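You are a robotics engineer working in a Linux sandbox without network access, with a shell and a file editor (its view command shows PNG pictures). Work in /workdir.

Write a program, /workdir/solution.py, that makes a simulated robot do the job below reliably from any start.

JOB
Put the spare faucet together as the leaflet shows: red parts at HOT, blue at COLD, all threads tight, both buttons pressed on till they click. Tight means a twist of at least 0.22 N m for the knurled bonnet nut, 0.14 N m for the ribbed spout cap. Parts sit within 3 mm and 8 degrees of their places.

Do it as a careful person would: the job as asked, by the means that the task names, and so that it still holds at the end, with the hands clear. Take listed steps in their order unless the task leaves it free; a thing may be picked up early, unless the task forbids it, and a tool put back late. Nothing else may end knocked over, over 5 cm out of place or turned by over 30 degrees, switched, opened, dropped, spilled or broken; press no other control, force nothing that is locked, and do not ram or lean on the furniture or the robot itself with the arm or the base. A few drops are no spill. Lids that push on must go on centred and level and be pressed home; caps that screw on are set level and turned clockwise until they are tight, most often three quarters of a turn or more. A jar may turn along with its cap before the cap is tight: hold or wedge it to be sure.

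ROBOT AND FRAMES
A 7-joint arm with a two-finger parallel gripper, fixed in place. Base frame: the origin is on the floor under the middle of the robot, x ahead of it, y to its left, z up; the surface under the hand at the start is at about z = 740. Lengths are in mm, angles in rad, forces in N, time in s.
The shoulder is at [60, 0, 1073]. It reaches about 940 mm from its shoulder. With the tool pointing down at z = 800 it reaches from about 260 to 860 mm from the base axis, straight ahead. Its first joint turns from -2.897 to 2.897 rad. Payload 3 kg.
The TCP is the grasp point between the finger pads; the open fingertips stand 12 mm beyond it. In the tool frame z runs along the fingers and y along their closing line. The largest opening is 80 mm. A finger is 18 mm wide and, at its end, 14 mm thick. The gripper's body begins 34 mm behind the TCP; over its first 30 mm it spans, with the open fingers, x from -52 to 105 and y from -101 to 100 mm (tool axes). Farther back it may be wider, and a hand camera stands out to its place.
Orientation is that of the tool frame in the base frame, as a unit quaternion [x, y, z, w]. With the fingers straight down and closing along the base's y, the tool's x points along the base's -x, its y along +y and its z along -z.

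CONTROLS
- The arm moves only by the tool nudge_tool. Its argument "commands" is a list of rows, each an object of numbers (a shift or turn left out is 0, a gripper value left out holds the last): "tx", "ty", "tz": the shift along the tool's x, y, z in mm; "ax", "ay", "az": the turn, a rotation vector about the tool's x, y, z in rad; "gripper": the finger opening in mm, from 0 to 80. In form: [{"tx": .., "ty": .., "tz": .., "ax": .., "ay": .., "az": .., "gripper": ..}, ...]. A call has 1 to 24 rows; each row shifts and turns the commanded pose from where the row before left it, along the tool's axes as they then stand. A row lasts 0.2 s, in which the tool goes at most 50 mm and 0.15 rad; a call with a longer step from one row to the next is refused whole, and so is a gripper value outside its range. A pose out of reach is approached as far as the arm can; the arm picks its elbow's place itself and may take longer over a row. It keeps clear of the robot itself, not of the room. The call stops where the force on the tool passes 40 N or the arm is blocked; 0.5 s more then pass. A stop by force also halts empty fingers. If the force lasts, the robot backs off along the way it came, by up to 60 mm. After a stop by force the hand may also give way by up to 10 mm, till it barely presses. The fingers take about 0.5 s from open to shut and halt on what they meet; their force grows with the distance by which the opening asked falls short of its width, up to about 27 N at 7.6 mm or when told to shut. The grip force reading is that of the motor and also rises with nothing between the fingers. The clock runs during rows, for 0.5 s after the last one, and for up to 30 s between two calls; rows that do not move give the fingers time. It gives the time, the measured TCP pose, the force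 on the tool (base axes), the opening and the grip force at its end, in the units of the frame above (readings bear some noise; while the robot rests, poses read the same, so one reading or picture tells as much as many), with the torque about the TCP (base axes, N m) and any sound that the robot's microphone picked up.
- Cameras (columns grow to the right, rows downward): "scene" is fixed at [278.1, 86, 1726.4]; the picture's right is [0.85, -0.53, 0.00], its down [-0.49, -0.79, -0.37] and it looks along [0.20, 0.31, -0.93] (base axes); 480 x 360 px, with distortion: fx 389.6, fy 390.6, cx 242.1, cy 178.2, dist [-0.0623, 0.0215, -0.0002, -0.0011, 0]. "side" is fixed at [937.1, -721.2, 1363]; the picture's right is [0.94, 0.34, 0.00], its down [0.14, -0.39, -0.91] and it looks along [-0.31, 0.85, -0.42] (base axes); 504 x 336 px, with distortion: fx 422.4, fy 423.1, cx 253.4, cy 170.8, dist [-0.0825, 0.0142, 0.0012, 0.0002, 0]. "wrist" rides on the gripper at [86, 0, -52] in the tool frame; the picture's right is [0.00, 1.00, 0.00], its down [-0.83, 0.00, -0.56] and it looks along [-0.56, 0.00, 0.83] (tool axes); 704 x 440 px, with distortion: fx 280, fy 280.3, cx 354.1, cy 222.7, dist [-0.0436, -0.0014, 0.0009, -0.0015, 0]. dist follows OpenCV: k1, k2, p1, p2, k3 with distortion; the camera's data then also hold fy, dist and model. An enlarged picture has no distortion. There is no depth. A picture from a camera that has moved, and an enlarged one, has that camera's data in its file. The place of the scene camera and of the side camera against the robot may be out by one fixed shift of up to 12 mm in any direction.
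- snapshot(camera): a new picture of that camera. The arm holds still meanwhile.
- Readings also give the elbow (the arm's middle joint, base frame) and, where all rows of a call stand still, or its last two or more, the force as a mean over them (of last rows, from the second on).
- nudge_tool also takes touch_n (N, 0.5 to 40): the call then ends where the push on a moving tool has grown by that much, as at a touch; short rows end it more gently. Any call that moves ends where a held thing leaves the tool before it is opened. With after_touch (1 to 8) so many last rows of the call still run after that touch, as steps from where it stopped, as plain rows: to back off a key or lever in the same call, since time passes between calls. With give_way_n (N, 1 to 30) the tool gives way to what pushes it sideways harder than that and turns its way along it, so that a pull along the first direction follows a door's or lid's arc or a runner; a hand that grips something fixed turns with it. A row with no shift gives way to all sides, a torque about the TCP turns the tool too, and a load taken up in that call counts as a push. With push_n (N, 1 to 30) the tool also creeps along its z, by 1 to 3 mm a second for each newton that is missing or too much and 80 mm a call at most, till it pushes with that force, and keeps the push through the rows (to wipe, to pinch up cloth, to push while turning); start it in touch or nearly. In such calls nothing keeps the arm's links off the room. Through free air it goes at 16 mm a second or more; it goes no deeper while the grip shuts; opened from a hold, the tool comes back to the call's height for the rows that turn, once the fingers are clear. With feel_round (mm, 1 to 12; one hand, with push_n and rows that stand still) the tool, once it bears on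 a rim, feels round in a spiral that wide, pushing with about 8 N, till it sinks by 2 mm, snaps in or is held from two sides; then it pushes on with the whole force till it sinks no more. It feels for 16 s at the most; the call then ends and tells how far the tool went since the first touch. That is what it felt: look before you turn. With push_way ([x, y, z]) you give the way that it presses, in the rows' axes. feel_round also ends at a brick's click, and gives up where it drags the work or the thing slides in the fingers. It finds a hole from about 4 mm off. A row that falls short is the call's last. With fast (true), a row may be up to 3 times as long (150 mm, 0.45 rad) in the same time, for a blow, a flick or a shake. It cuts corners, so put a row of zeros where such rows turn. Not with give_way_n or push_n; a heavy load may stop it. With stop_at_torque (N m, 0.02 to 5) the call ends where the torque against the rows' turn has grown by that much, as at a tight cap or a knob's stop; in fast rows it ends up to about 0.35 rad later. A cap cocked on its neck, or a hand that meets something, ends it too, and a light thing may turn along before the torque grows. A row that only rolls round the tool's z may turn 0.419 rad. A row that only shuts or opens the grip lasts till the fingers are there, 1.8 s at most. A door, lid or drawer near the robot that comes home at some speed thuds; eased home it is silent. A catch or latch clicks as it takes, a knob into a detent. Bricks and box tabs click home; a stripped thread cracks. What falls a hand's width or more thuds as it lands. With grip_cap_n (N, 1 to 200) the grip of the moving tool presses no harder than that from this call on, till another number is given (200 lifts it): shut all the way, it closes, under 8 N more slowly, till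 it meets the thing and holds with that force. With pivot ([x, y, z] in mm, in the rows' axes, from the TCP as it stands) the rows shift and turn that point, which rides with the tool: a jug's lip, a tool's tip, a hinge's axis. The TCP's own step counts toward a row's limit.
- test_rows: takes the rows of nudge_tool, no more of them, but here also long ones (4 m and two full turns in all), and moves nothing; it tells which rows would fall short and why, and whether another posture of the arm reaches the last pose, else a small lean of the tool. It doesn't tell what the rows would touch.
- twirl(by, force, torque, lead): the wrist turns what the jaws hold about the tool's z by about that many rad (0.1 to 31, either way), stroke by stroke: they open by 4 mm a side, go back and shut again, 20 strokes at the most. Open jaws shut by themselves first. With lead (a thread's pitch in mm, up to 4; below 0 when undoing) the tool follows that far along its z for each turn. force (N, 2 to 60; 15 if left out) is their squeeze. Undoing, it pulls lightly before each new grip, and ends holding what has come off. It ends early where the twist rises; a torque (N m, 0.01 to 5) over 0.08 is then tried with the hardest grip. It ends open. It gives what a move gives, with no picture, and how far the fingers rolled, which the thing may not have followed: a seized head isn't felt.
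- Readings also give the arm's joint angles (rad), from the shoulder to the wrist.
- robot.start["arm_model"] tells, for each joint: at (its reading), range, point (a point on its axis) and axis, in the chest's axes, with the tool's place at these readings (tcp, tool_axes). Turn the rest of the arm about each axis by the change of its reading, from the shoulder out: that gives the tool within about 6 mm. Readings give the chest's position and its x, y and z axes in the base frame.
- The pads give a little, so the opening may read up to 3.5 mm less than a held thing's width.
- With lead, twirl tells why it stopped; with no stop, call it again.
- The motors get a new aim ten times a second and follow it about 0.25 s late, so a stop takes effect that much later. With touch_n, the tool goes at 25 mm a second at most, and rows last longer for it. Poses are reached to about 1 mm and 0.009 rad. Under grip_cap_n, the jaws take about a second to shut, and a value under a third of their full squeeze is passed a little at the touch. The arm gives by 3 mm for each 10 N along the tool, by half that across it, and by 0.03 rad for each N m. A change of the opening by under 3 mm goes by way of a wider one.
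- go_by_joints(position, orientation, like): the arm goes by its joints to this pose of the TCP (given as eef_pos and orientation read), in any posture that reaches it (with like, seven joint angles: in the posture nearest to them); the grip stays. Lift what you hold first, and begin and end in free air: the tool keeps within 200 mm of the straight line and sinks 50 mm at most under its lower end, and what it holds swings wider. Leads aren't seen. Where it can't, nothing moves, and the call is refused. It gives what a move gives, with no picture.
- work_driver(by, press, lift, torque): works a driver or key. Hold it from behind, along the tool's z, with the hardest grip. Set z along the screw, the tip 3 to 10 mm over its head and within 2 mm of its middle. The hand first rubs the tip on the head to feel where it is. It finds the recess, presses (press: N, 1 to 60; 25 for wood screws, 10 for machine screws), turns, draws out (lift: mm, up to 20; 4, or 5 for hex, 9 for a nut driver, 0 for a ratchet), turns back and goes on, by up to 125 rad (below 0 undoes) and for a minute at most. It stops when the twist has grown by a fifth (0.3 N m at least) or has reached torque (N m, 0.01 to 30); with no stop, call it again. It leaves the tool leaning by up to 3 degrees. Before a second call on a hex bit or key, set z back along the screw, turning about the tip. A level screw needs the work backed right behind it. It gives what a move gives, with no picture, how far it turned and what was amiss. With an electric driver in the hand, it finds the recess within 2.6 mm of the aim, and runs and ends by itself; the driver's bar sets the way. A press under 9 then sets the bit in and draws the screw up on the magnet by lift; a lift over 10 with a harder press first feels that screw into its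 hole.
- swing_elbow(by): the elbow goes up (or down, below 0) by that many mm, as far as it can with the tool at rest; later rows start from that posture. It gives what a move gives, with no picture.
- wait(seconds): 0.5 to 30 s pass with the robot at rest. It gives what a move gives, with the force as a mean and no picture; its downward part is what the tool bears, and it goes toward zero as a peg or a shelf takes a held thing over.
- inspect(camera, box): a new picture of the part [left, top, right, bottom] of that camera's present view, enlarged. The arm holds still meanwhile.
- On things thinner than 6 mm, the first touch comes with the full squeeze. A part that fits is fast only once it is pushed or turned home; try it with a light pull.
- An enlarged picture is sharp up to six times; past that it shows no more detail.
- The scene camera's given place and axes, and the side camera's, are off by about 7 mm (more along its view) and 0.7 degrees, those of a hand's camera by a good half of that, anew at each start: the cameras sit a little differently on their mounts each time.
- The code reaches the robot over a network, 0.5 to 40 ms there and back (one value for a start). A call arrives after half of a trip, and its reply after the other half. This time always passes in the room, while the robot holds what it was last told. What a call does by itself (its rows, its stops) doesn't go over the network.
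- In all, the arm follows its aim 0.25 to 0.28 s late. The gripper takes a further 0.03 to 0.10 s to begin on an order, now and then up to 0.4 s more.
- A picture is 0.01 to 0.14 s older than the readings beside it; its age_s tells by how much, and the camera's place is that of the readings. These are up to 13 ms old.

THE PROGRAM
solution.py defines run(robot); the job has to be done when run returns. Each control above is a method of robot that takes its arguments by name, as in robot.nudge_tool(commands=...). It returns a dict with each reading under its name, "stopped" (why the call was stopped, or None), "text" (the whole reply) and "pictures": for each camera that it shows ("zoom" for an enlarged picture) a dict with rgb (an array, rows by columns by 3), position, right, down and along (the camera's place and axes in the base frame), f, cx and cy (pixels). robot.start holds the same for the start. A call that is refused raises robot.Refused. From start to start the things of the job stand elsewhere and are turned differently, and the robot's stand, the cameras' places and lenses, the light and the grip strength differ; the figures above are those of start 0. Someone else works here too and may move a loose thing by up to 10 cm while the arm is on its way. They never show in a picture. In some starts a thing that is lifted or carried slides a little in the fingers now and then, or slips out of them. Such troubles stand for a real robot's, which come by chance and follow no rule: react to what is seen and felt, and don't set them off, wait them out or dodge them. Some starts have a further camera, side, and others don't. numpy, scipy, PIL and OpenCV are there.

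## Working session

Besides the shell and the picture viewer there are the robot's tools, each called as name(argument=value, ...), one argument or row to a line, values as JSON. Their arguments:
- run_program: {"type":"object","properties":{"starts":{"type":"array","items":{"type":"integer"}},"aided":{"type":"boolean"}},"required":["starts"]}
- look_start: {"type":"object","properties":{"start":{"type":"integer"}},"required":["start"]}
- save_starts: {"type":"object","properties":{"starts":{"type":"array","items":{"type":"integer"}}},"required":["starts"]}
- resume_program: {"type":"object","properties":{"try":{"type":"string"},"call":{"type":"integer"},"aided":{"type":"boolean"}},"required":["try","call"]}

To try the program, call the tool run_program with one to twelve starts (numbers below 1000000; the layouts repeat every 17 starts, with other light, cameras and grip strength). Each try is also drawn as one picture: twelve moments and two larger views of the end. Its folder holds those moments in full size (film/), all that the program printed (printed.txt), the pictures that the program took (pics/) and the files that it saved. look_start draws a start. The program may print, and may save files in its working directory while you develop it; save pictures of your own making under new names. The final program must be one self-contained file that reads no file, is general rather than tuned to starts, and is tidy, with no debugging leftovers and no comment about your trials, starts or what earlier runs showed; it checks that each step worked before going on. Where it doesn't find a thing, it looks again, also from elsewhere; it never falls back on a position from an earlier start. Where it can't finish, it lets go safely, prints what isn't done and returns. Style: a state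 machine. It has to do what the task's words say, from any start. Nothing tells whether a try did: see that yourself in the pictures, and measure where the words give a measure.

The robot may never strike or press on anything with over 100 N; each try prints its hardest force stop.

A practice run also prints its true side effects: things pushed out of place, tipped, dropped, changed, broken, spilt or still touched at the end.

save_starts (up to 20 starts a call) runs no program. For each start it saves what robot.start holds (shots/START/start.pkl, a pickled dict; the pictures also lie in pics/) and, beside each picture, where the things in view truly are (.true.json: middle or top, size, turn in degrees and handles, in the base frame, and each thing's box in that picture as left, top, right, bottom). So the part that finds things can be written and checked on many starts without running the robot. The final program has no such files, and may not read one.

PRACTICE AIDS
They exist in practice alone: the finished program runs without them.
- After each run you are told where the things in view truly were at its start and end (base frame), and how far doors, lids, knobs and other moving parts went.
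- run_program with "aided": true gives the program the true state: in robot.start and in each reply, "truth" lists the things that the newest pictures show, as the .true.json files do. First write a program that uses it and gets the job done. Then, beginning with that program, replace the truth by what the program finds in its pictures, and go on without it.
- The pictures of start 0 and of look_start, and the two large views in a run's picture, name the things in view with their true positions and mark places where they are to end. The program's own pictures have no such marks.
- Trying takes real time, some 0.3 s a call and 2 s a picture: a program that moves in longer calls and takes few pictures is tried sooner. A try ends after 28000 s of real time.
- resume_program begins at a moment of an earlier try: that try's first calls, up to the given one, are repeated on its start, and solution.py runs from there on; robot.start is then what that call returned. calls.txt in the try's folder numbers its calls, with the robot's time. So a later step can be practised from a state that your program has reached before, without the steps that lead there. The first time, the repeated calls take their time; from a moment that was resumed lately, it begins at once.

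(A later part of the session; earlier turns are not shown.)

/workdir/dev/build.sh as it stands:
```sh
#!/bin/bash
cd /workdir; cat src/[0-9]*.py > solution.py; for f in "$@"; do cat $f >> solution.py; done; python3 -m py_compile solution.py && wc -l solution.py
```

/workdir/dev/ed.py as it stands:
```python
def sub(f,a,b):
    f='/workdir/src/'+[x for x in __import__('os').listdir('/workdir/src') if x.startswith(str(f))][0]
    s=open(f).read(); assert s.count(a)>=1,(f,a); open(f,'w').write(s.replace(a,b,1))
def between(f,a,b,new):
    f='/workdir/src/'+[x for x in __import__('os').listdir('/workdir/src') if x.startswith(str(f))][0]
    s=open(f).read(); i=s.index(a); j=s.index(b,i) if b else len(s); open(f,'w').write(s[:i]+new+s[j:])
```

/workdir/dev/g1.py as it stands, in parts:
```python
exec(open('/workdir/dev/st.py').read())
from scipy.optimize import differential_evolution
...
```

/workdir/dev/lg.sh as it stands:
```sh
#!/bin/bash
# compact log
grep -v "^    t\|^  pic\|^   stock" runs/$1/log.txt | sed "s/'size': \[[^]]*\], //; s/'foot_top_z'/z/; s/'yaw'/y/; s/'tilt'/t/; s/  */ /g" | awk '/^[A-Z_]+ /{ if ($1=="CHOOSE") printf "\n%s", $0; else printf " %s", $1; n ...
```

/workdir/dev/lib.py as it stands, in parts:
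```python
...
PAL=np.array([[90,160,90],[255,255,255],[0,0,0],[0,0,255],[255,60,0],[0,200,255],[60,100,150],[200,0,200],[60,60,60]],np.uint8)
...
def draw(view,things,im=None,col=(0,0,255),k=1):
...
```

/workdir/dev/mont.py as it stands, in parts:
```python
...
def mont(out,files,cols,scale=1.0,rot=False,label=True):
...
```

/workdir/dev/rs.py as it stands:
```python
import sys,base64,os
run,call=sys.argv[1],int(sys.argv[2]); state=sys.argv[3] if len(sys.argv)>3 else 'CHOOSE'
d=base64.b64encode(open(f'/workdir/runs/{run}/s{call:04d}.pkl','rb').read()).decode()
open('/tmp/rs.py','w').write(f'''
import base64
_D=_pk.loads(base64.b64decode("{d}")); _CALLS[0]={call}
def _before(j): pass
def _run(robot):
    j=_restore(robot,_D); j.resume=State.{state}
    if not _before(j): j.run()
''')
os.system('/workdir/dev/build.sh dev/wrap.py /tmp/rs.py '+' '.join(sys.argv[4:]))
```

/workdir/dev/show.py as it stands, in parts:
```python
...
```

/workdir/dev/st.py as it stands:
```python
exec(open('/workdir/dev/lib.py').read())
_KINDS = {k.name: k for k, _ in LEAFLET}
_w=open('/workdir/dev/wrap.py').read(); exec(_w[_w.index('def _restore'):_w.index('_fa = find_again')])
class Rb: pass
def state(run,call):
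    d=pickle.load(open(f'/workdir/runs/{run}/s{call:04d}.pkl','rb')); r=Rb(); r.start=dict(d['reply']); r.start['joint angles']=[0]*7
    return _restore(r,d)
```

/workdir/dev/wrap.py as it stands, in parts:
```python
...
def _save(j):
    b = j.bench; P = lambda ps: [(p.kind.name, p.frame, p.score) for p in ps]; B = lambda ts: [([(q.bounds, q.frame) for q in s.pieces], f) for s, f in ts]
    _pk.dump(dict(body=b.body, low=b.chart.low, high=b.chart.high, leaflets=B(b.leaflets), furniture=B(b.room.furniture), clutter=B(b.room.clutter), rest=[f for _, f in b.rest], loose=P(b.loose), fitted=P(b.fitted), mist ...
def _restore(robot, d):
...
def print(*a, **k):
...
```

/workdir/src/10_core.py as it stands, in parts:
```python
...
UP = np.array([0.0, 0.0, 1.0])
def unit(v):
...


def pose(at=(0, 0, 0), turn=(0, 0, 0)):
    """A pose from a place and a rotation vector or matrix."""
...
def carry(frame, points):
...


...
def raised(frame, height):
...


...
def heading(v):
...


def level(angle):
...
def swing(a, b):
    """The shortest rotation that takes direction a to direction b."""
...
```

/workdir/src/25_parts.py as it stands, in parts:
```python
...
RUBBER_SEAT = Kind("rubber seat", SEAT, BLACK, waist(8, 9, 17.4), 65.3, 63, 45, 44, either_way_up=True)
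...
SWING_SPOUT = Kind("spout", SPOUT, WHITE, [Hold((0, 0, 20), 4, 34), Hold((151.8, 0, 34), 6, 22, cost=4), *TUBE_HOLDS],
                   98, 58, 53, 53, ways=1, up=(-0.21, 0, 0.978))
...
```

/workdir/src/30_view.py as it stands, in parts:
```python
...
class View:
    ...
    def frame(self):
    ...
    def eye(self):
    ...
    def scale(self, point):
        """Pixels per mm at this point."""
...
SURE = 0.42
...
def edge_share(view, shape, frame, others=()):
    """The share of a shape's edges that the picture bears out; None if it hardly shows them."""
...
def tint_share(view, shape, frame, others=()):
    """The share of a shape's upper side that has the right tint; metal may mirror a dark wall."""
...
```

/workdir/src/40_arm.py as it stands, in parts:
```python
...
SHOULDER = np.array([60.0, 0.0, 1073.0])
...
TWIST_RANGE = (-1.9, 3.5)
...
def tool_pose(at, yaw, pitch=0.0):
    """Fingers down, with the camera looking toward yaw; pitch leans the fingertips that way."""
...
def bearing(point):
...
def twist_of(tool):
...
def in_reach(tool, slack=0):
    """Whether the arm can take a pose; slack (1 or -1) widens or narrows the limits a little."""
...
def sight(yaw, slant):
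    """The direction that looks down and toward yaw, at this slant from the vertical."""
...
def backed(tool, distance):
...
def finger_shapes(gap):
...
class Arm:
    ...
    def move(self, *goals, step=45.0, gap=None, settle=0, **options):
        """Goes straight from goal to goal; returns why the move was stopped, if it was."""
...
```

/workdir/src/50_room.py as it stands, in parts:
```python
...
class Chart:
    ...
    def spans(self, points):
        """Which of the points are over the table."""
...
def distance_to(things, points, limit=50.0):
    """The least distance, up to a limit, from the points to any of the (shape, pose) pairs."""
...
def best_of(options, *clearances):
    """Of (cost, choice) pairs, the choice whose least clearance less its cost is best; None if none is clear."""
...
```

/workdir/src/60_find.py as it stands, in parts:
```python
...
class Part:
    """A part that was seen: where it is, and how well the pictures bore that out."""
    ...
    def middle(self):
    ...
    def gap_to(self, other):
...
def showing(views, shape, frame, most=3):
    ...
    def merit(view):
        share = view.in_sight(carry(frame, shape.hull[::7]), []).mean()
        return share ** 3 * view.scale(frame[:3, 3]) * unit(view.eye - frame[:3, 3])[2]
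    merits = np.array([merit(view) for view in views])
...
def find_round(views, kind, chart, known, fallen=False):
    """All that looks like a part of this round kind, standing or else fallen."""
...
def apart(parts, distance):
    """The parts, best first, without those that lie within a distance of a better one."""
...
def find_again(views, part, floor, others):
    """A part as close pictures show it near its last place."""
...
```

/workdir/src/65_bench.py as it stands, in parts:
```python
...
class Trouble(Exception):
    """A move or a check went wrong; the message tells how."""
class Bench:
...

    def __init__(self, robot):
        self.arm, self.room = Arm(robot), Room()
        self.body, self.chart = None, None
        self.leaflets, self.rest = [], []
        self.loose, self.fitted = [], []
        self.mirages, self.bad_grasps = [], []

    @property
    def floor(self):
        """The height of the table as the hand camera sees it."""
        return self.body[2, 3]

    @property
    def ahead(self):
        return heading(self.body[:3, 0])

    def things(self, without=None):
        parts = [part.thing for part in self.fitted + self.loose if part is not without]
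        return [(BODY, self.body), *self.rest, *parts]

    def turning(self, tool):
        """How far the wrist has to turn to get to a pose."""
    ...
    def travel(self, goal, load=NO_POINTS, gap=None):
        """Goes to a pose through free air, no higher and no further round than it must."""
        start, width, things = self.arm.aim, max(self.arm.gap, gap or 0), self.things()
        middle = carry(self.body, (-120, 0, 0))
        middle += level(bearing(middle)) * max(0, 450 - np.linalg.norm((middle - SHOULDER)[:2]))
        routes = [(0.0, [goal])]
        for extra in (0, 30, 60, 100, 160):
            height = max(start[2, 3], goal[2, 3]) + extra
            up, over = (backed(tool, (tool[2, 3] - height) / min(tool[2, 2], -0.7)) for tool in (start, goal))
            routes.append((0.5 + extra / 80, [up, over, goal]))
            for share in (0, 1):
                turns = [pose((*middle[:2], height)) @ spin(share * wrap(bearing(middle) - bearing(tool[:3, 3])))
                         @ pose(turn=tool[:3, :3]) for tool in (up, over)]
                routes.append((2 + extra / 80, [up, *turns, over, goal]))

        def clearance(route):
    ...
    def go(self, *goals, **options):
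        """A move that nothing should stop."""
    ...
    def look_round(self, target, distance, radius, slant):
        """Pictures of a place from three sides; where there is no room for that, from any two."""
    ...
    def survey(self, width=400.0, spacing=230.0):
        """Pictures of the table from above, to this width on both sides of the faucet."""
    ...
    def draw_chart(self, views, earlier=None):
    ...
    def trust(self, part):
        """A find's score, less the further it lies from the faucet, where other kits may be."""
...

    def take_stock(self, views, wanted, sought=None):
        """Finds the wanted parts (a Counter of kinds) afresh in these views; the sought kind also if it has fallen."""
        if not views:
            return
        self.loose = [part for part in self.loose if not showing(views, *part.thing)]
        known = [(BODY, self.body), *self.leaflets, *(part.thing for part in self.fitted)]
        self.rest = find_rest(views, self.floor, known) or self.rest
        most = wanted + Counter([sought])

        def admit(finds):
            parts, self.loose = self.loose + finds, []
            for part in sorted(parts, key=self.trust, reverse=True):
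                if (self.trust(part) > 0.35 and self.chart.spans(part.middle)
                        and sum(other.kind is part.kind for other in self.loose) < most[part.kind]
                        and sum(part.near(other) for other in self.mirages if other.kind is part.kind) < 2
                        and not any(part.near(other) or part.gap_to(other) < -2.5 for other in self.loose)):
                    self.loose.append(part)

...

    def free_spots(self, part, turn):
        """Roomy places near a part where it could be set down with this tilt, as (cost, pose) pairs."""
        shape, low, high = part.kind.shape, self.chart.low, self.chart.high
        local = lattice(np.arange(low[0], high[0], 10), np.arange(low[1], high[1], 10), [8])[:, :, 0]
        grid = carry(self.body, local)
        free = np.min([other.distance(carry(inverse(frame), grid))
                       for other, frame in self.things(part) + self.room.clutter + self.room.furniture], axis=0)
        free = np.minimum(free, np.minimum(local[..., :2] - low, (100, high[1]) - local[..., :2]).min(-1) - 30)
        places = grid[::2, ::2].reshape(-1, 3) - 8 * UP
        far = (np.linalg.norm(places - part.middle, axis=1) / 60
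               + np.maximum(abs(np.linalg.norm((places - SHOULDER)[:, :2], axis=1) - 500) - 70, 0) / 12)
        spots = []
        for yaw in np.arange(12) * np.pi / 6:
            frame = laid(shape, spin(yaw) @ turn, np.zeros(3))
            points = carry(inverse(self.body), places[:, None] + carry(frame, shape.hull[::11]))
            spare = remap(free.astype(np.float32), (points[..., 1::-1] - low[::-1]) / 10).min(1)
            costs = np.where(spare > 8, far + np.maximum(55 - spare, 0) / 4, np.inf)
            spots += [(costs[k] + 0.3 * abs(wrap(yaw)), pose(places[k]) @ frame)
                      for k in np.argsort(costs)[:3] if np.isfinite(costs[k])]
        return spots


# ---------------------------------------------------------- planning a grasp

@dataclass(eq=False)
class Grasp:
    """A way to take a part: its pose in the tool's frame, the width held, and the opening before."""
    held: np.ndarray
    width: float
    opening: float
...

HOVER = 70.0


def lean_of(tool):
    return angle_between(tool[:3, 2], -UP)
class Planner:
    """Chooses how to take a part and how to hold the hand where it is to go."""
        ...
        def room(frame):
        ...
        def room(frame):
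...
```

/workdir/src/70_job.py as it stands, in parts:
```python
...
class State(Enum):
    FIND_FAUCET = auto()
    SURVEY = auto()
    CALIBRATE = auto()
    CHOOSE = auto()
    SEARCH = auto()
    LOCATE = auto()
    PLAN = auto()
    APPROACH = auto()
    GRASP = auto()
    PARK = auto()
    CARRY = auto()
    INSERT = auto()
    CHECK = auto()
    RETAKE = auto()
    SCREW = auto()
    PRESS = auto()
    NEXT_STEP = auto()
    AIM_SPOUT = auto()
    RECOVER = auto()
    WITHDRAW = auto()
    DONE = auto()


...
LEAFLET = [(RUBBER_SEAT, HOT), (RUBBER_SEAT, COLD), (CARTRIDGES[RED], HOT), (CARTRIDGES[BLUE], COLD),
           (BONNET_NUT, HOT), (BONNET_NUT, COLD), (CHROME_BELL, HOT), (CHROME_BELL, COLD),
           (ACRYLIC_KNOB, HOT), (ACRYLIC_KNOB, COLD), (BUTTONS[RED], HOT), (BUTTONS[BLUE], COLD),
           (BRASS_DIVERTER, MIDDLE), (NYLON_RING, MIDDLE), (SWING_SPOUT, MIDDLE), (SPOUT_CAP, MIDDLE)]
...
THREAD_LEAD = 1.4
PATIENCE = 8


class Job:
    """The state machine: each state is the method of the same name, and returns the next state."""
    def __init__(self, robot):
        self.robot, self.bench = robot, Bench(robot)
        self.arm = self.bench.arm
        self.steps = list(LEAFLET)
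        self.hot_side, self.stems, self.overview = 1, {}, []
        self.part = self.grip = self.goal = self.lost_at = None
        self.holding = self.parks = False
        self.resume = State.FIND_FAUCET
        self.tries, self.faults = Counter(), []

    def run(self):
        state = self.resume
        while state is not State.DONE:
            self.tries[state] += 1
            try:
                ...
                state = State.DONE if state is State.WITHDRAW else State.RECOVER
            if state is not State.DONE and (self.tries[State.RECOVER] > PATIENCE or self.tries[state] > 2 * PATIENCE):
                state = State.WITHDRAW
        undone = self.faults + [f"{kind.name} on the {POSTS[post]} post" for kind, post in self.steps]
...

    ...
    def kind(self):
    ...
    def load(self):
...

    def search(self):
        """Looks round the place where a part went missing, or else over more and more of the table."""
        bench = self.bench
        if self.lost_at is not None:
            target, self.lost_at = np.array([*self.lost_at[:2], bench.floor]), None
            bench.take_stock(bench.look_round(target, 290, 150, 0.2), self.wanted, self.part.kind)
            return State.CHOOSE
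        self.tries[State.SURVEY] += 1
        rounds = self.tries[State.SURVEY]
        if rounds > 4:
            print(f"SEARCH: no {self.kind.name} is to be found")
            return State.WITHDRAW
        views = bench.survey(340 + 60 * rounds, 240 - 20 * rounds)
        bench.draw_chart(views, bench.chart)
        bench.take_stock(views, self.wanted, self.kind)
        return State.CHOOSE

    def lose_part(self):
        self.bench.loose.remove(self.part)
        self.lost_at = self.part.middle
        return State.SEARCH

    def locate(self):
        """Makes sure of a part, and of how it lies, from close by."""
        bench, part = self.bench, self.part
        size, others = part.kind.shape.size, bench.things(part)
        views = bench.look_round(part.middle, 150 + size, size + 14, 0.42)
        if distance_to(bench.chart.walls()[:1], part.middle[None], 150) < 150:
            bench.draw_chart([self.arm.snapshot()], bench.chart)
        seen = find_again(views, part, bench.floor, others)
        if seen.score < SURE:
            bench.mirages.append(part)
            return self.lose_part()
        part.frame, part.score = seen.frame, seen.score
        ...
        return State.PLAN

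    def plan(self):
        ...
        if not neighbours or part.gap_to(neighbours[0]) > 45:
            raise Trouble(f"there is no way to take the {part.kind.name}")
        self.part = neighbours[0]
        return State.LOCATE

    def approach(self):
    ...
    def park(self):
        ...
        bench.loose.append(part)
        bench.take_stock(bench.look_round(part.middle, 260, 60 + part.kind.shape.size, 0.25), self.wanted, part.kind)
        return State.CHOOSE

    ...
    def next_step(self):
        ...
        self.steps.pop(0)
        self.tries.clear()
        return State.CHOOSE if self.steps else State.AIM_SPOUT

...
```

```bash
cd /workdir; cat > /tmp/x.py <<'E'
def _before(j):
    b=j.bench; G=[]
    sp=[p for p in b.loose if p.kind is SWING_SPOUT][0]
    hub=sp.frame[:3,3]*[1,1,0]+b.floor*UP
    for name,t,a in [('hub',hub,(250,110,0.4)),('seat',np.array([329,197,749.]),(160,24,0.42))]+[('box',f[:3,3]+12*UP,(175,45,0.42)) for s,f in sorted(b.room.clutter,key=lambda c:c[1][0,3]) if np.ptp(s.pieces[0].bounds,axis=1)[:2].max()<80]:
        try: G.append((name,t,[v.number for v in b.look_round(t,*a)]))
        except Trouble as e: print(e)
    _pk.dump(G,open('G.pkl','wb'))
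    return True
E
python3 dev/rs.py 020_start12 60 CHOOSE /tmp/x.py
```

```text
2278 solution.py
```

resume_program(
  try="020_start12",
  call=60,
)

```text
start 12: the program ran to its end; ended at 172 s after 67 calls; force stops 0; side effects: none; picture: runs/022_start12/film.png
truly, at the start (base frame, mm): rubber seat middle [494.0, 453.0, 745.0], turned -9.0 degrees; red cartridge middle [689.0, 114.0, 763.0], turned -163.0 degrees; chrome bell middle [530.0, 251.0, 757.0], turned 144.0 degrees; acrylic knob middle [328.0, 397.0, 751.0], turned 158.0 degrees; rubber seat middle [329.0, 197.0, 748.0], turned -12.0 degrees; blue cartridge middle [427.0, 401.0, 763.0], turned 76.0 degrees; chrome bell middle [515.0, 34.0, 757.0], turned 167.0 degrees; acrylic knob middle [439.0, 113.0, 751.0], turned -29.0 degrees; brass diverter middle [504.0, 486.0, 755.0], turned -73.0 degrees; nylon ring middle [350.0, 495.0, 744.0], turned -164.0 degrees; swing spout middle [391.0, 205.0, 761.0], turned 114.0 degrees; knurled bonnet nut middle [610.0, 457.0, 747.0], turned 87.0 degrees; red button middle [537.0, 446.0, 747.0], turned -49.0 degrees; knurled bonnet nut middle [663.0, -63.0, 747.0], turned -28.0 degrees; blue button middle [579.0, -90.0, 747.0], turned 138.0 degrees; ribbed spout cap middle [492.0, 385.0, 751.0], turned 136.0 degrees
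truly, at the end (base frame, mm): rubber seat middle [494.0, 453.0, 745.0], turned -9.0 degrees; red cartridge middle [689.0, 114.0, 763.0], turned -163.0 degrees; chrome bell middle [530.0, 251.0, 757.0], turned 144.0 degrees; acrylic knob middle [328.0, 397.0, 751.0], turned 158.0 degrees; rubber seat middle [329.0, 197.0, 748.0], turned -12.0 degrees; blue cartridge middle [427.0, 401.0, 763.0], turned 76.0 degrees; chrome bell middle [515.0, 34.0, 757.0], turned 167.0 degrees; acrylic knob middle [439.0, 113.0, 751.0], turned -29.0 degrees; brass diverter middle [504.0, 486.0, 755.0], turned -73.0 degrees; nylon ring middle [350.0, 495.0, 744.0], turned -164.0 degrees; swing spout middle [391.0, 205.0, 761.0], turned 114.0 degrees; knurled bonnet nut middle [610.0, 457.0, 747.0], turned 87.0 degrees; red button middle [537.0, 446.0, 747.0], turned -49.0 degrees; knurled bonnet nut middle [663.0, -63.0, 747.0], turned -28.0 degrees; blue button middle [579.0, -90.0, 747.0], turned 138.0 degrees; ribbed spout cap middle [492.0, 385.0, 751.0], turned 136.0 degrees
real 87s cpu 4s pics 23 MB 105
```

```bash
cd /workdir; python3 dev/show.py 022_start12 1-23 cols=6 w=300; python3 -c "
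import pickle; print(pickle.load(open('runs/022_start12/G.pkl','rb')))"
```

```text
[('hub', array([318.66756334, 174.54189013, 740.43315309]), [1, 2, 3]), ('seat', array([329., 197., 749.]), [4, 5, 6]), ('box', array([338.71165178, 196.69521247, 752.43315309]), [7, 8, 9]), ('box', array([ 403.00581721, -182.83971385,  752.43315309]), [10, 11, 12]), ('box', array([ 410.5399847 , -119.8437908 ,  752.43315309]), [13, 14, 15]), ('box', array([ 482.5033649 , -187.3828307 ,  752.43315309]), [16, 17, 18]), ('box', array([ 493.04404025, -112.38853649,  752.43315309]), [19, 20, 21]), ('box', array([ 698.39025136, -395.99994949,  752.43315309]), [22, 23])]
```

View /workdir/view/a.png

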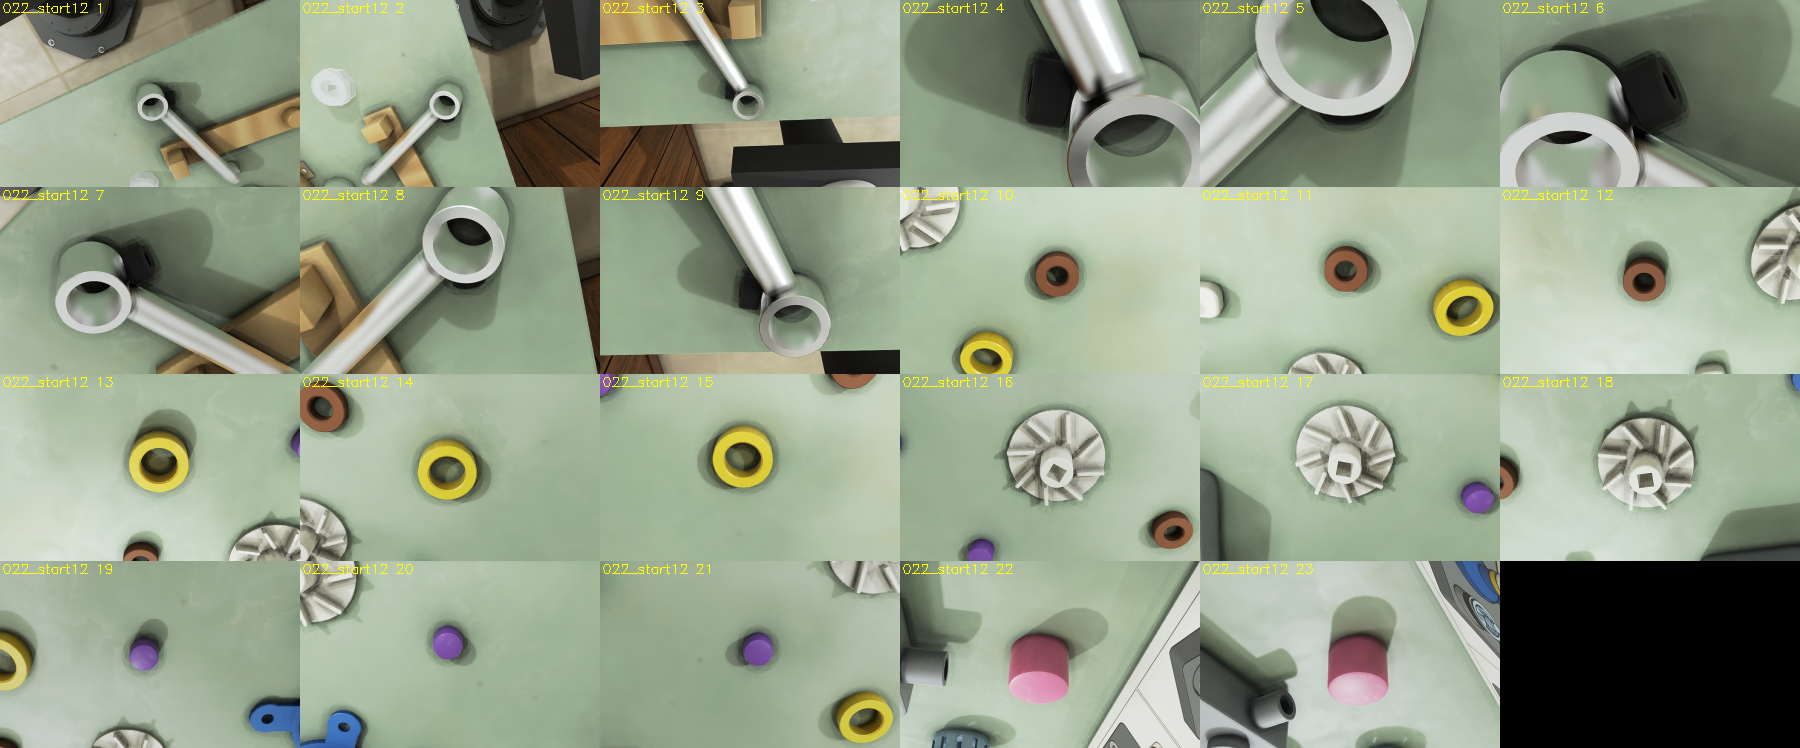

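```bash
cd /workdir; cat > dev/g3.py <<'E'
exec(open('/workdir/dev/st.py').read())
G=pickle.load(open('runs/022_start12/G.pkl','rb'))
j=state('020_start12',60); b=j.bench
known=b.things()+b.leaflets
for name,t,ns in G[:3]:
    vs=load('022_start12',ns); t0=time.time()
    for fallen in (False,True):
        ps=apart(find_round(vs,RUBBER_SEAT,b.chart,known,fallen),1)[:3]
        print(name,fallen,[(p.middle.round(),round(p.tilt,2),round(np.degrees(heading(p.frame[:3,2]))),round(p.score,2)) for p in ps],round(time.time()-t0))
        if ps:
            p=find_again(load('022_start12',[4,5,6]),ps[0],b.floor,known); print('   again',p.middle,p.tilt,p.score,[(edge_share(v,*p.thing,known),tint_share(v,*p.thing,known)) for v in load('022_start12',[4,5,6])])
mont('view/a.png',[draw(v,[p.thing]) for v in load('022_start12',[4,6])]+[PAL[v.tints] for v in load('022_start12',[4,6])],2)
for name,t,ns in G[3:]:
    vs=load('022_start12',ns); o=[]
    for k in set(k for k,_ in LEAFLET)-{SWING_SPOUT}:
        for fallen in (False,True):
            o+=[(round(p.score,2),k.name,fallen) for p in apart(find_round(vs,k,b.chart,known,fallen),50)[:1]]
    print(t,sorted(o,reverse=True)[:4],flush=True)
E
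time python3 dev/g3.py
```

```text
hub False [(array([325., 195., 745.]), 0.0, 0, 0.42), (array([323., 197., 775.]), 0.0, 0, 0.24), (array([345., 197., 745.]), 0.0, 0, 0.19)] 1
   again [326.38 195.22 745.43] 0.0 0.3643667411825351 [(0.45448895037058185, 0.8), (0.3260124609536195, 0.0), (0.3125988122234039, 0.8709677419354839)]
hub True [(array([330., 197., 749.]), 1.57, -99, 0.73), (array([328., 197., 749.]), 1.57, -89, 0.66), (array([343., 194., 749.]), 1.57, -105, 0.54)] 4
   again [329.43 196.94 748.46] 1.5956260857238456 0.744889072166612 [(0.77648181212243, 1.0), (0.8080495416223701, 0.375), (0.6501358627550362, 1.0)]
seat False [(array([330., 196., 745.]), 0.0, 0, 0.39), (array([325., 196., 745.]), 0.0, 0, 0.37), (array([334., 195., 754.]), 0.0, 0, 0.33)] 0
   again [328.13 194.91 745.43] 0.0 0.3556500938275313 [(0.42217652667555033, 0.9), (0.28142233955184703, 0.0), (0.36335141525519665, 0.9375)]
seat True [(array([329., 200., 749.]), 1.57, 78, 0.59), (array([329., 198., 749.]), 1.57, 91, 0.56), (array([328., 197., 749.]), 1.57, -92, 0.56)] 2
   again [329.6  198.17 748.46] 1.5792902216351168 0.6483480834442297 [(0.7795743993253976, 0.9555555555555556), (0.6346868694198375, 0.3125), (0.5307829815874537, 1.0)]
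box False [(array([332., 194., 754.]), 0.0, 0, 0.41), (array([333., 194., 745.]), 0.0, 0, 0.32), (array([323., 196., 745.]), 0.0, 0, 0.29)] 1
   again [330.23 194.49 753.8 ] 0.13481214882347592 0.40000290221371027 [(0.5316554277256152, 0.6), (0.46865127893005487, 0.3684210526315789), (0.32038598756037506, 0.7586206896551724)]
box True [(array([329., 197., 749.]), 1.58, -104, 0.77), (array([281., 150., 749.]), 1.57, 103, 0.53), (array([329., 197., 749.]), 1.57, -91, 0.49)] 3
   again [329.49 197.23 748.5 ] 1.5337897056771492 0.7290458580492833 [(0.7741923103149515, 0.9777777777777777), (0.6890567271193024, 0.5), (0.7238885367135962, 1.0)]
[ 403.01 -182.84  752.43] [(0.53, 'chrome bell', True), (0.51, 'spout cap', True), (0.47, 'spout cap', False), (0.47, 'acrylic knob', True)]
[ 410.54 -119.84  752.43] [(0.66, 'nylon ring', True), (0.55, 'spout cap', True), (0.53, 'chrome bell', True), (0.47, 'spout cap', False)]
[ 482.5  -187.38  752.43] [(0.52, 'nylon ring', True), (0.47, 'spout cap', True), (0.46, 'spout cap', False), (0.44, 'nylon ring', False)]
[ 493.04 -112.39  752.43] [(0.58, 'spout cap', True), (0.53, 'spout cap', False), (0.48, 'nylon ring', True), (0.46, 'blue button', True)]
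[ 698.39 -396.    752.43] [(0.59, 'spout cap', True), (0.57, 'nylon ring', True), (0.55, 'blue button', True), (0.55, 'acrylic knob', True)]
real	1m59.942s
user	1m59.556s
sys	0m0.207s
```

View /workdir/view/a.png

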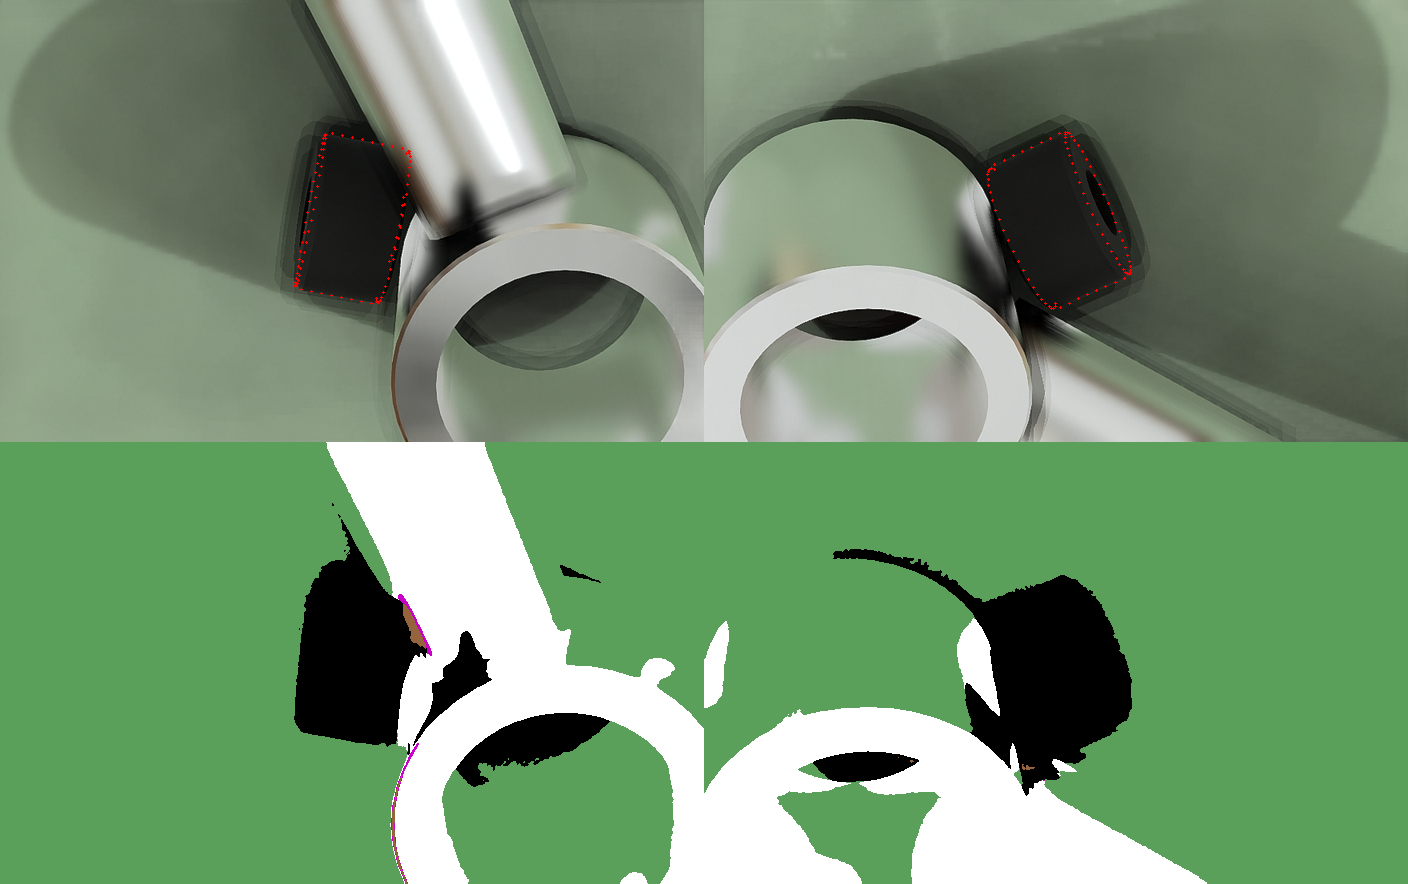

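```bash
cd /workdir; python3 - <<'E'
exec(open('dev/ed.py').read())
sub(60,"        return share ** 3 * view.scale(frame[:3, 3]) * unit(view.eye - frame[:3, 3])[2]",
       "        return (share > 0.55) * share ** 3 * view.scale(frame[:3, 3]) * unit(view.eye - frame[:3, 3])[2]")
sub(65,"        self.mirages, self.bad_grasps = [], []\n","        self.mirages, self.bad_grasps = [], []\n        self.surveys = 0\n")
between(65,"    def take_stock(","        if not views:",'''    def convinces(self, part):
        """Whether a close look is proof enough of a part; the longer the search has been, the less it takes."""
        return self.trust(part) > 0.56 - 0.05 * self.surveys

    def take_stock(self, views, wanted, sought=None):
        """Finds the wanted parts (a Counter of kinds) afresh in these views; the sought kind also if it has fallen."""
''')
sub(65,"        most = wanted + Counter([sought])\n","        most = wanted + Counter([sought])\n        mirages = [part for part in self.mirages if not self.convinces(part)]\n")
sub(65,"for other in self.mirages if other.kind is part.kind) < 2","for other in mirages if other.kind is part.kind) < 2")
sub(65,"    def free_spots(",'''    def hiding_places(self):
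        """Where a part may have been overlooked: among the unexplained things, and beside the large ones."""
        places = [frame[:3, 3] for _, frame in self.room.clutter]
        places.sort(key=lambda place: np.linalg.norm(place - self.body[:3, 3]))
        places = [place for place in places if np.linalg.norm(place - self.body[:3, 3]) < 330 + 100 * self.surveys]
        for shape, frame in self.things()[::-1]:
            half = 0.7 * shape.size * np.eye(3)[np.ptp(shape.hull, axis=0).argmax()]
            places += list(carry(frame, [shape.middle - half, shape.middle + half])) * (shape.size > 50)
        return [place for k, place in enumerate(places)
                if all(np.linalg.norm((place - other)[:2]) > 40 for other in places[:k])]

    def free_spots(''')
sub(65,"list(carry(frame, [shape.middle - half, shape.middle + half])) * (shape.size > 50)","[carry(frame, shape.middle + side * half) for side in (-1, 1) if shape.size > 50]")
open('src/65_bench.py','a').write('''
    def to_drag(self):
        """A tool pose with one fingertip on top of the part, and a shift that draws it toward the open; or None."""
        bench, hull = self.bench, carry(self.part.frame, self.part.kind.shape.hull)
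        top = hull[hull[:, 2] > hull[:, 2].max() - 1].mean(0)
        others = self.things + bench.room.clutter + bench.room.furniture
        gap = min(distance_to(others, hull) - 1, 2)
        shifts = [(4 * abs(turn) + (60 - length) / 8, length * level(heading(bench.open_place - top) + turn))
                  for turn in np.arange(-1.4, 1.5, 0.2) for length in (30, 45, 60)]
        shifts = [(cost, shift) for cost, shift in shifts if bench.chart.spans(top + 1.5 * shift)
                  and all(distance_to(others, hull + share * shift) > gap for share in np.linspace(0.1, 1, 10))]
        options = []
        for twist, lean, veer in product(np.arange(*TWIST_RANGE, 0.2), 0.15 * np.arange(6), (-0.5, 0, 0.5, np.pi)):
            tool = swing(-UP, sight(bearing(top) + veer, lean)) @ tool_pose((0, 0, 0), bearing(top) + twist)
            for finger in finger_shapes(DRAG_OPENING):
                tip = carry(tool, finger.hull)
                at = pose(top + UP - tip[tip[:, 2] < tip[:, 2].min() + 1].mean(0)) @ tool
                if in_reach(at) and bench.room.clearance([at, backed(at, HOVER)], DRAG_OPENING, self.things) > 0:
                    options += [(cost + 3 * lean, (at, shift)) for cost, shift in shifts if in_reach(pose(shift) @ at)]

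        def room(choice):
            tools = [pose(share * choice[1]) @ choice[0] for share in (0, 0.3, 0.6, 1)]
            return 2 * bench.room.clearance([*tools, backed(choice[0], 25)], DRAG_OPENING, self.things)

        return best_of(options, room)
''')
sub(65,"HOVER = 70.0\n\n\n","")
sub(65,"# ---------------------------------------------------------- planning a grasp\n\n","# ---------------------------------------------------------- planning a grasp\n\nHOVER = 70.0\nDRAG_OPENING = 50\n\n\n")
sub(65,"""        middle = carry(self.body, (-120, 0, 0))
        middle += level(bearing(middle)) * max(0, 450 - np.linalg.norm((middle - SHOULDER)[:2]))
        routes = [(0.0, [goal])]
""","""        middle, routes = self.open_place, [(0.0, [goal])]
""")
sub(65,"    def things(self",'''    @property
    def open_place(self):
        """A place in front of the faucet where the hand can turn freely."""
        place = carry(self.body, (-120, 0, 0))
        return place + level(bearing(place)) * max(0, 450 - np.linalg.norm((place - SHOULDER)[:2]))

    def things(self''')
sub(70,"    PLAN = auto()\n","    PLAN = auto()\n    DRAG = auto()\n")
sub(70,"PATIENCE = 8\n","PATIENCE = {State.RECOVER: 10, State.INSERT: 8, State.DRAG: 6, State.AIM_SPOUT: 5}\nENDURANCE = 40\n")
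sub(70,"""            if state is not State.DONE and (self.tries[State.RECOVER] > PATIENCE or self.tries[state] > 2 * PATIENCE):
""","""            if self.tries[state] >= PATIENCE.get(state, ENDURANCE):
""")
sub(70,"self.hot_side, self.stems, self.overview = 1, {}, []","self.hot_side, self.stems, self.overview, self.places = 1, {}, [], []")
between(70,"    def search(","    def lose_part(",'''    def search(self):
        """Looks where a part went missing; else over more and more of the table, and then into its nooks."""
        bench = self.bench
        if self.lost_at is not None:
            place, self.lost_at = self.lost_at, None
            self.rummage(place, self.part.kind, 150, 0.2)
            return State.CHOOSE
        while self.places:
            self.rummage(self.places.pop(0), self.kind, 90, 0.4)
            if any(part.kind is self.kind and bench.convinces(part) for part in bench.loose):
                return State.CHOOSE
        spouts = [part for part in bench.loose if part.kind is SWING_SPOUT]
        if bench.surveys == 1 and spouts and not self.tries[State.PLAN]:
            self.part, self.places = spouts[0], [spouts[0].middle, spouts[0].frame[:3, 3]]
            return State.LOCATE
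        if bench.surveys == 3:
            print(f"SEARCH: no {self.kind.name} is to be found")
            return State.WITHDRAW
        bench.surveys += 1
        views = bench.survey(320 + 80 * bench.surveys, 240 - 20 * bench.surveys)
        bench.draw_chart(views, bench.chart)
        bench.take_stock(views, self.wanted, self.kind)
        self.places = bench.hiding_places()
        return State.CHOOSE

    def rummage(self, place, kind, radius, slant):
        """Takes stock afresh round a place, with an eye for one kind of part."""
        views = self.bench.look_round(np.array([*place[:2], self.bench.floor]), 150 + radius, radius, slant)
        self.bench.take_stock(views, self.wanted, kind)

''')
sub(70,"""        if seen.score < SURE:
            bench.mirages.append(part)
""","""        if not bench.convinces(seen):
            bench.mirages.append(Part(part.kind, part.frame, seen.score))
""")
sub(70,"""            raise Trouble(f"there is no way to take the {part.kind.name}")
        self.part = neighbours[0]
        return State.LOCATE
""","""            return State.DRAG
        self.part = neighbours[0]
        return State.LOCATE

    def drag(self):
        \"\"\"Draws a part that the fingers cannot get round toward the open, under one fingertip.\"\"\"
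        bench, arm, part = self.bench, self.arm, self.part
        choice = Planner(bench, part).to_drag()
        if choice is None:
            raise Trouble(f"there is no way to get at the {part.kind.name}")
        tool, shift = choice
        bench.travel(backed(tool, HOVER), gap=DRAG_OPENING)
        bench.go(backed(tool, 25), raised(tool, 5), step=15)
        arm.move(raised(tool, -8), step=1.5, touch_n=2.5)
        arm.move(pose(shift) @ arm.aim, step=4, push_n=3, push_way=(-tool[2, :3]).tolist())
        bench.go(raised(arm.aim, 8), backed(raised(arm.aim, 8), HOVER), step=15)
        part.frame = pose(shift) @ part.frame
        return self.lose_part()
""")
sub(70,"""        bench.take_stock(bench.look_round(part.middle, 260, 60 + part.kind.shape.size, 0.25), self.wanted, part.kind)
""","""        self.rummage(part.middle, part.kind, 60 + part.kind.shape.size, 0.25)
""")
sub(70,"        self.tries.clear()\n","        self.tries, self.places, bench.surveys = Counter(), [], 0\n")
E
sed -i 's/b.chart.low, b.chart.high, b.chart.body = d\[.low.\], d\[.high.\], d\[.body.\]/&; b.chart.bare, b.chart.pale = [np.unpackbits(x, count=561*561).reshape(561, 561) > 0 for x in d["chart"]] if "chart" in d else (None, None)\n    if "chart" not in d: b.draw_chart = lambda *a: None/; s/_pk.dump(dict(body=b.body, /_pk.dump(dict(**({"chart": [np.packbits(b.chart.bare), np.packbits(b.chart.pale)]} if b.chart.bare is not None else {}), body=b.body, /' dev/wrap.py
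python3 - <<'E'
exec(open('/workdir/dev/st.py').read())
j=state('020_start2',362); b=j.bench; p=j.part; pl=Planner(b,p); t0=time.time()
t,s=pl.to_drag(); print(t,s,lean_of(t),twist_of(t),time.time()-t0, b.room.clearance([t],50,pl.things))
print([(q.kind.name,p.gap_to(q)) for q in b.loose])
print(b.hiding_places())
E
```

```text
[[ -0.    -0.86   0.52 702.46]
 [ -0.85   0.27   0.45 585.42]
 [ -0.52  -0.44  -0.73 772.43]
 [  0.     0.     0.     1.  ]] [-38.17 -23.83   0.  ] 0.7499999999988998 0.6742340882524488 2.933405876159668 4.8697679339320254
[('red button', 50.0), ('spout', 50.0), ('blue button', 50.0), ('diverter', 50.0), ('spout cap', 50.0), ('nylon ring', 50.0), ('acrylic knob', 50.0), ('chrome bell', np.float64(-1.1013412404281553e-13)), ('acrylic knob', 50.0)]
[array([408.84, 473.01, 774.54]), array([279.42, 489.68, 745.78]), array([359.93, 234.95, 760.53]), array([359.79, 373.76, 760.53]), array([557.41, 200.91, 786.13]), array([557.32, 409.19, 786.13])]
```

```bash
cd /workdir; cat > dev/one.py <<'E'
_ns = Job.next_step
def _ns2(self):
    _ns(self); return State.WITHDRAW
Job.next_step = _ns2
E
python3 dev/rs.py 020_start2 362 PLAN dev/one.py
```

```text
2351 solution.py
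```

resume_program(
  try="020_start2",
  call=362,
  aided=true,
)

```text
start 2: the program ran to its end; ended at 690 s after 76 calls; force stops 0; side effects: none; picture: runs/023_start2/film.png
truly, at the start (base frame, mm): rubber seat middle [286.0, 323.0, 745.0], turned 61.0 degrees; red cartridge middle [480.0, 3.0, 763.0], turned -1.0 degrees; chrome bell middle [730.0, 579.0, 757.0], turned 117.0 degrees; acrylic knob middle [484.0, 580.0, 751.0], turned 58.0 degrees; rubber seat middle [684.0, 208.0, 745.0], turned 107.0 degrees; blue cartridge middle [673.0, 409.0, 763.0], turned 20.0 degrees; chrome bell middle [527.0, 61.0, 757.0], turned -74.0 degrees; acrylic knob middle [327.0, 16.0, 751.0], turned 28.0 degrees; brass diverter middle [293.0, 251.0, 755.0], turned -15.0 degrees; nylon ring middle [315.0, 549.0, 744.0], turned -67.0 degrees; swing spout middle [344.0, 481.0, 761.0], turned -98.0 degrees; knurled bonnet nut middle [291.0, 198.0, 747.0], turned 70.0 degrees; red button middle [652.0, 549.0, 747.0], turned -77.0 degrees; knurled bonnet nut middle [434.0, 223.0, 747.0], turned -139.0 degrees; blue button middle [463.0, 113.0, 747.0], turned 172.0 degrees; ribbed spout cap middle [378.0, 154.0, 751.0], turned 175.0 degrees
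truly, at the end (base frame, mm): rubber seat middle [560.0, 204.0, 789.0], turned 28.0 degrees; red cartridge middle [560.0, 406.0, 817.0], turned 99.0 degrees; chrome bell middle [561.0, 203.0, 801.0], turned 130.0 degrees; acrylic knob middle [484.0, 580.0, 751.0], turned 58.0 degrees; rubber seat middle [560.0, 406.0, 789.0], turned 121.0 degrees; blue cartridge middle [560.0, 204.0, 817.0], turned -1.0 degrees; chrome bell middle [561.0, 406.0, 801.0], turned -44.0 degrees; acrylic knob middle [327.0, 16.0, 751.0], turned 28.0 degrees; brass diverter middle [293.0, 251.0, 755.0], turned -15.0 degrees; nylon ring middle [315.0, 549.0, 744.0], turned -67.0 degrees; swing spout middle [344.0, 481.0, 761.0], turned -98.0 degrees; knurled bonnet nut middle [560.0, 407.0, 806.0], turned 58.0 degrees; red button middle [652.0, 549.0, 747.0], turned -77.0 degrees; knurled bonnet nut middle [560.0, 203.0, 806.0], turned -164.0 degrees; blue button middle [463.0, 113.0, 747.0], turned 172.0 degrees; ribbed spout cap middle [378.0, 154.0, 751.0], turned 175.0 degrees
Not done: acrylic knob on the HOT post; acrylic knob on the COLD post; red button on the HOT post; blue button on the COLD post; diverter on the middle post; nylon ring on the middle post; spout on the middle post; spout cap on the middle post
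real 162s cpu 24s pics 17 MB 184
```

```bash
cd /workdir; dev/lg.sh 023_start2 | cut -c1-700; grep "^DRAG" -A7 runs/023_start2/log.txt | cut -c1-220
```

```text
 PLAN DRAG cpu 3 SEARCH body [559.97 305.05 740.38] yaw0.0 tilt0.0 err [-0.73 2.86 -1.33] clutter 16 leaflets 2 rest 1 cpu 6
CHOOSE chrome bell call372 LOCATE ag[-0.04 0.02 0. ] 0.65 [694.57 553.72 740.38] yaw-0.0 tilt0.0 h0.0 score 0.65 TRUE d[-0.43 0.72 -0.97] {y: 115.0, t: 0, z: [740.0, 773.0]} PLAN => held [12.93 0. 27.17] [-0.54 0. -0.84] 59 parks APPROACH GRASP => held [11.91 -0.03 27.1 ] [-0.54 0. -0.84] 59 parks PARK inhand [0. 0. 0.] [0. 0. 0.] 0.58 -> 0.58 body [559.97 305.05 740.38] yaw0.0 tilt0.0 err [-0.73 2.86 -1.33] clutter 19 leaflets 2 rest 1 cpu 3
CHOOSE chrome bell call403 LOCATE ag[-0.1 0.11 0. ] 0.89 [548.75 90.47 740.38] yaw-0.3 tilt0.0 h0.0 score 0.89 TRUE d[-0.25 0.47 -0.97] {y: 115.0, t: 0, z: [740.0, 773.0]} PLAN => held [-4.34 -0. 29.59] [ 0.19 0. -0.98] 59  APPROACH GRASP => held [-4.18 0.06 28.7 ] [ 0.19 -0. -0.98] 59  CARRY inhand [0. 0. 0.] [0. 0. 0.] 0.68 -> 0.68 => held [-4.18 0.06 28.7 ] [ 0.19 -0. -0.98] 59  INSERT CHECK [560.38 203.52 783.82] yaw15.0 tilt0.0 h43.4 score 0.75 TRUE d[-0.62 0.52 -1.53] {y: 130.0, t: 0, z: [784.0, 817.0]} NEXT_STEP WITHDRAW!! Not done: acrylic knob on the HOT post; acrylic knob on the COLD post; red button on the HOT post; blue button on the COLD post; diverter on the middle post; nylon 
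DRAG chrome bell call362
    t569 n11  p[665.8, 553.4, 822.3] e[-0.57 -0.8  -1.34] j3 -0.1 yaw1.41 lean0.75 F[0.7, -0.5, 0.3] Mz0.02 g50.0/0.0  
    t571 n6  p[702.0, 584.1, 777.1] e[-0.46 -1.32 -0.33] j3 -0.1 yaw1.41 lean0.75 F[-0.1, 0.3, 0.4] Mz0.02 g50.0/0.0  
    t572 n9 {'touch_n': 2.5} p[702.5, 584.7, 772.6] e[ 0.04 -0.72  8.17] j3 -0.1 yaw1.41 lean0.75 F[0.6, 0.1, -0.2] Mz-0.06 g50.0/0.5  stopped in row 6: the force on the tool changed by as much as was aske
    t575 n12 {'push_n': 3} p[664.6, 560.9, 770.9] e[ 0.27  0.03 -1.7 ] j3 -0.1 yaw1.41 lean0.75 F[0.1, 1.1, 2.3] Mz-0.07 g50.0/0.1  
    t577 n6  p[628.1, 529.5, 829.7] e[-0.22 -0.45 -0.45] j3 -0.0 yaw1.41 lean0.75 F[-0.3, -1.0, -1.1] Mz-0.04 g50.0/0.0  
  cpu 3
SEARCH chrome bell call367
```

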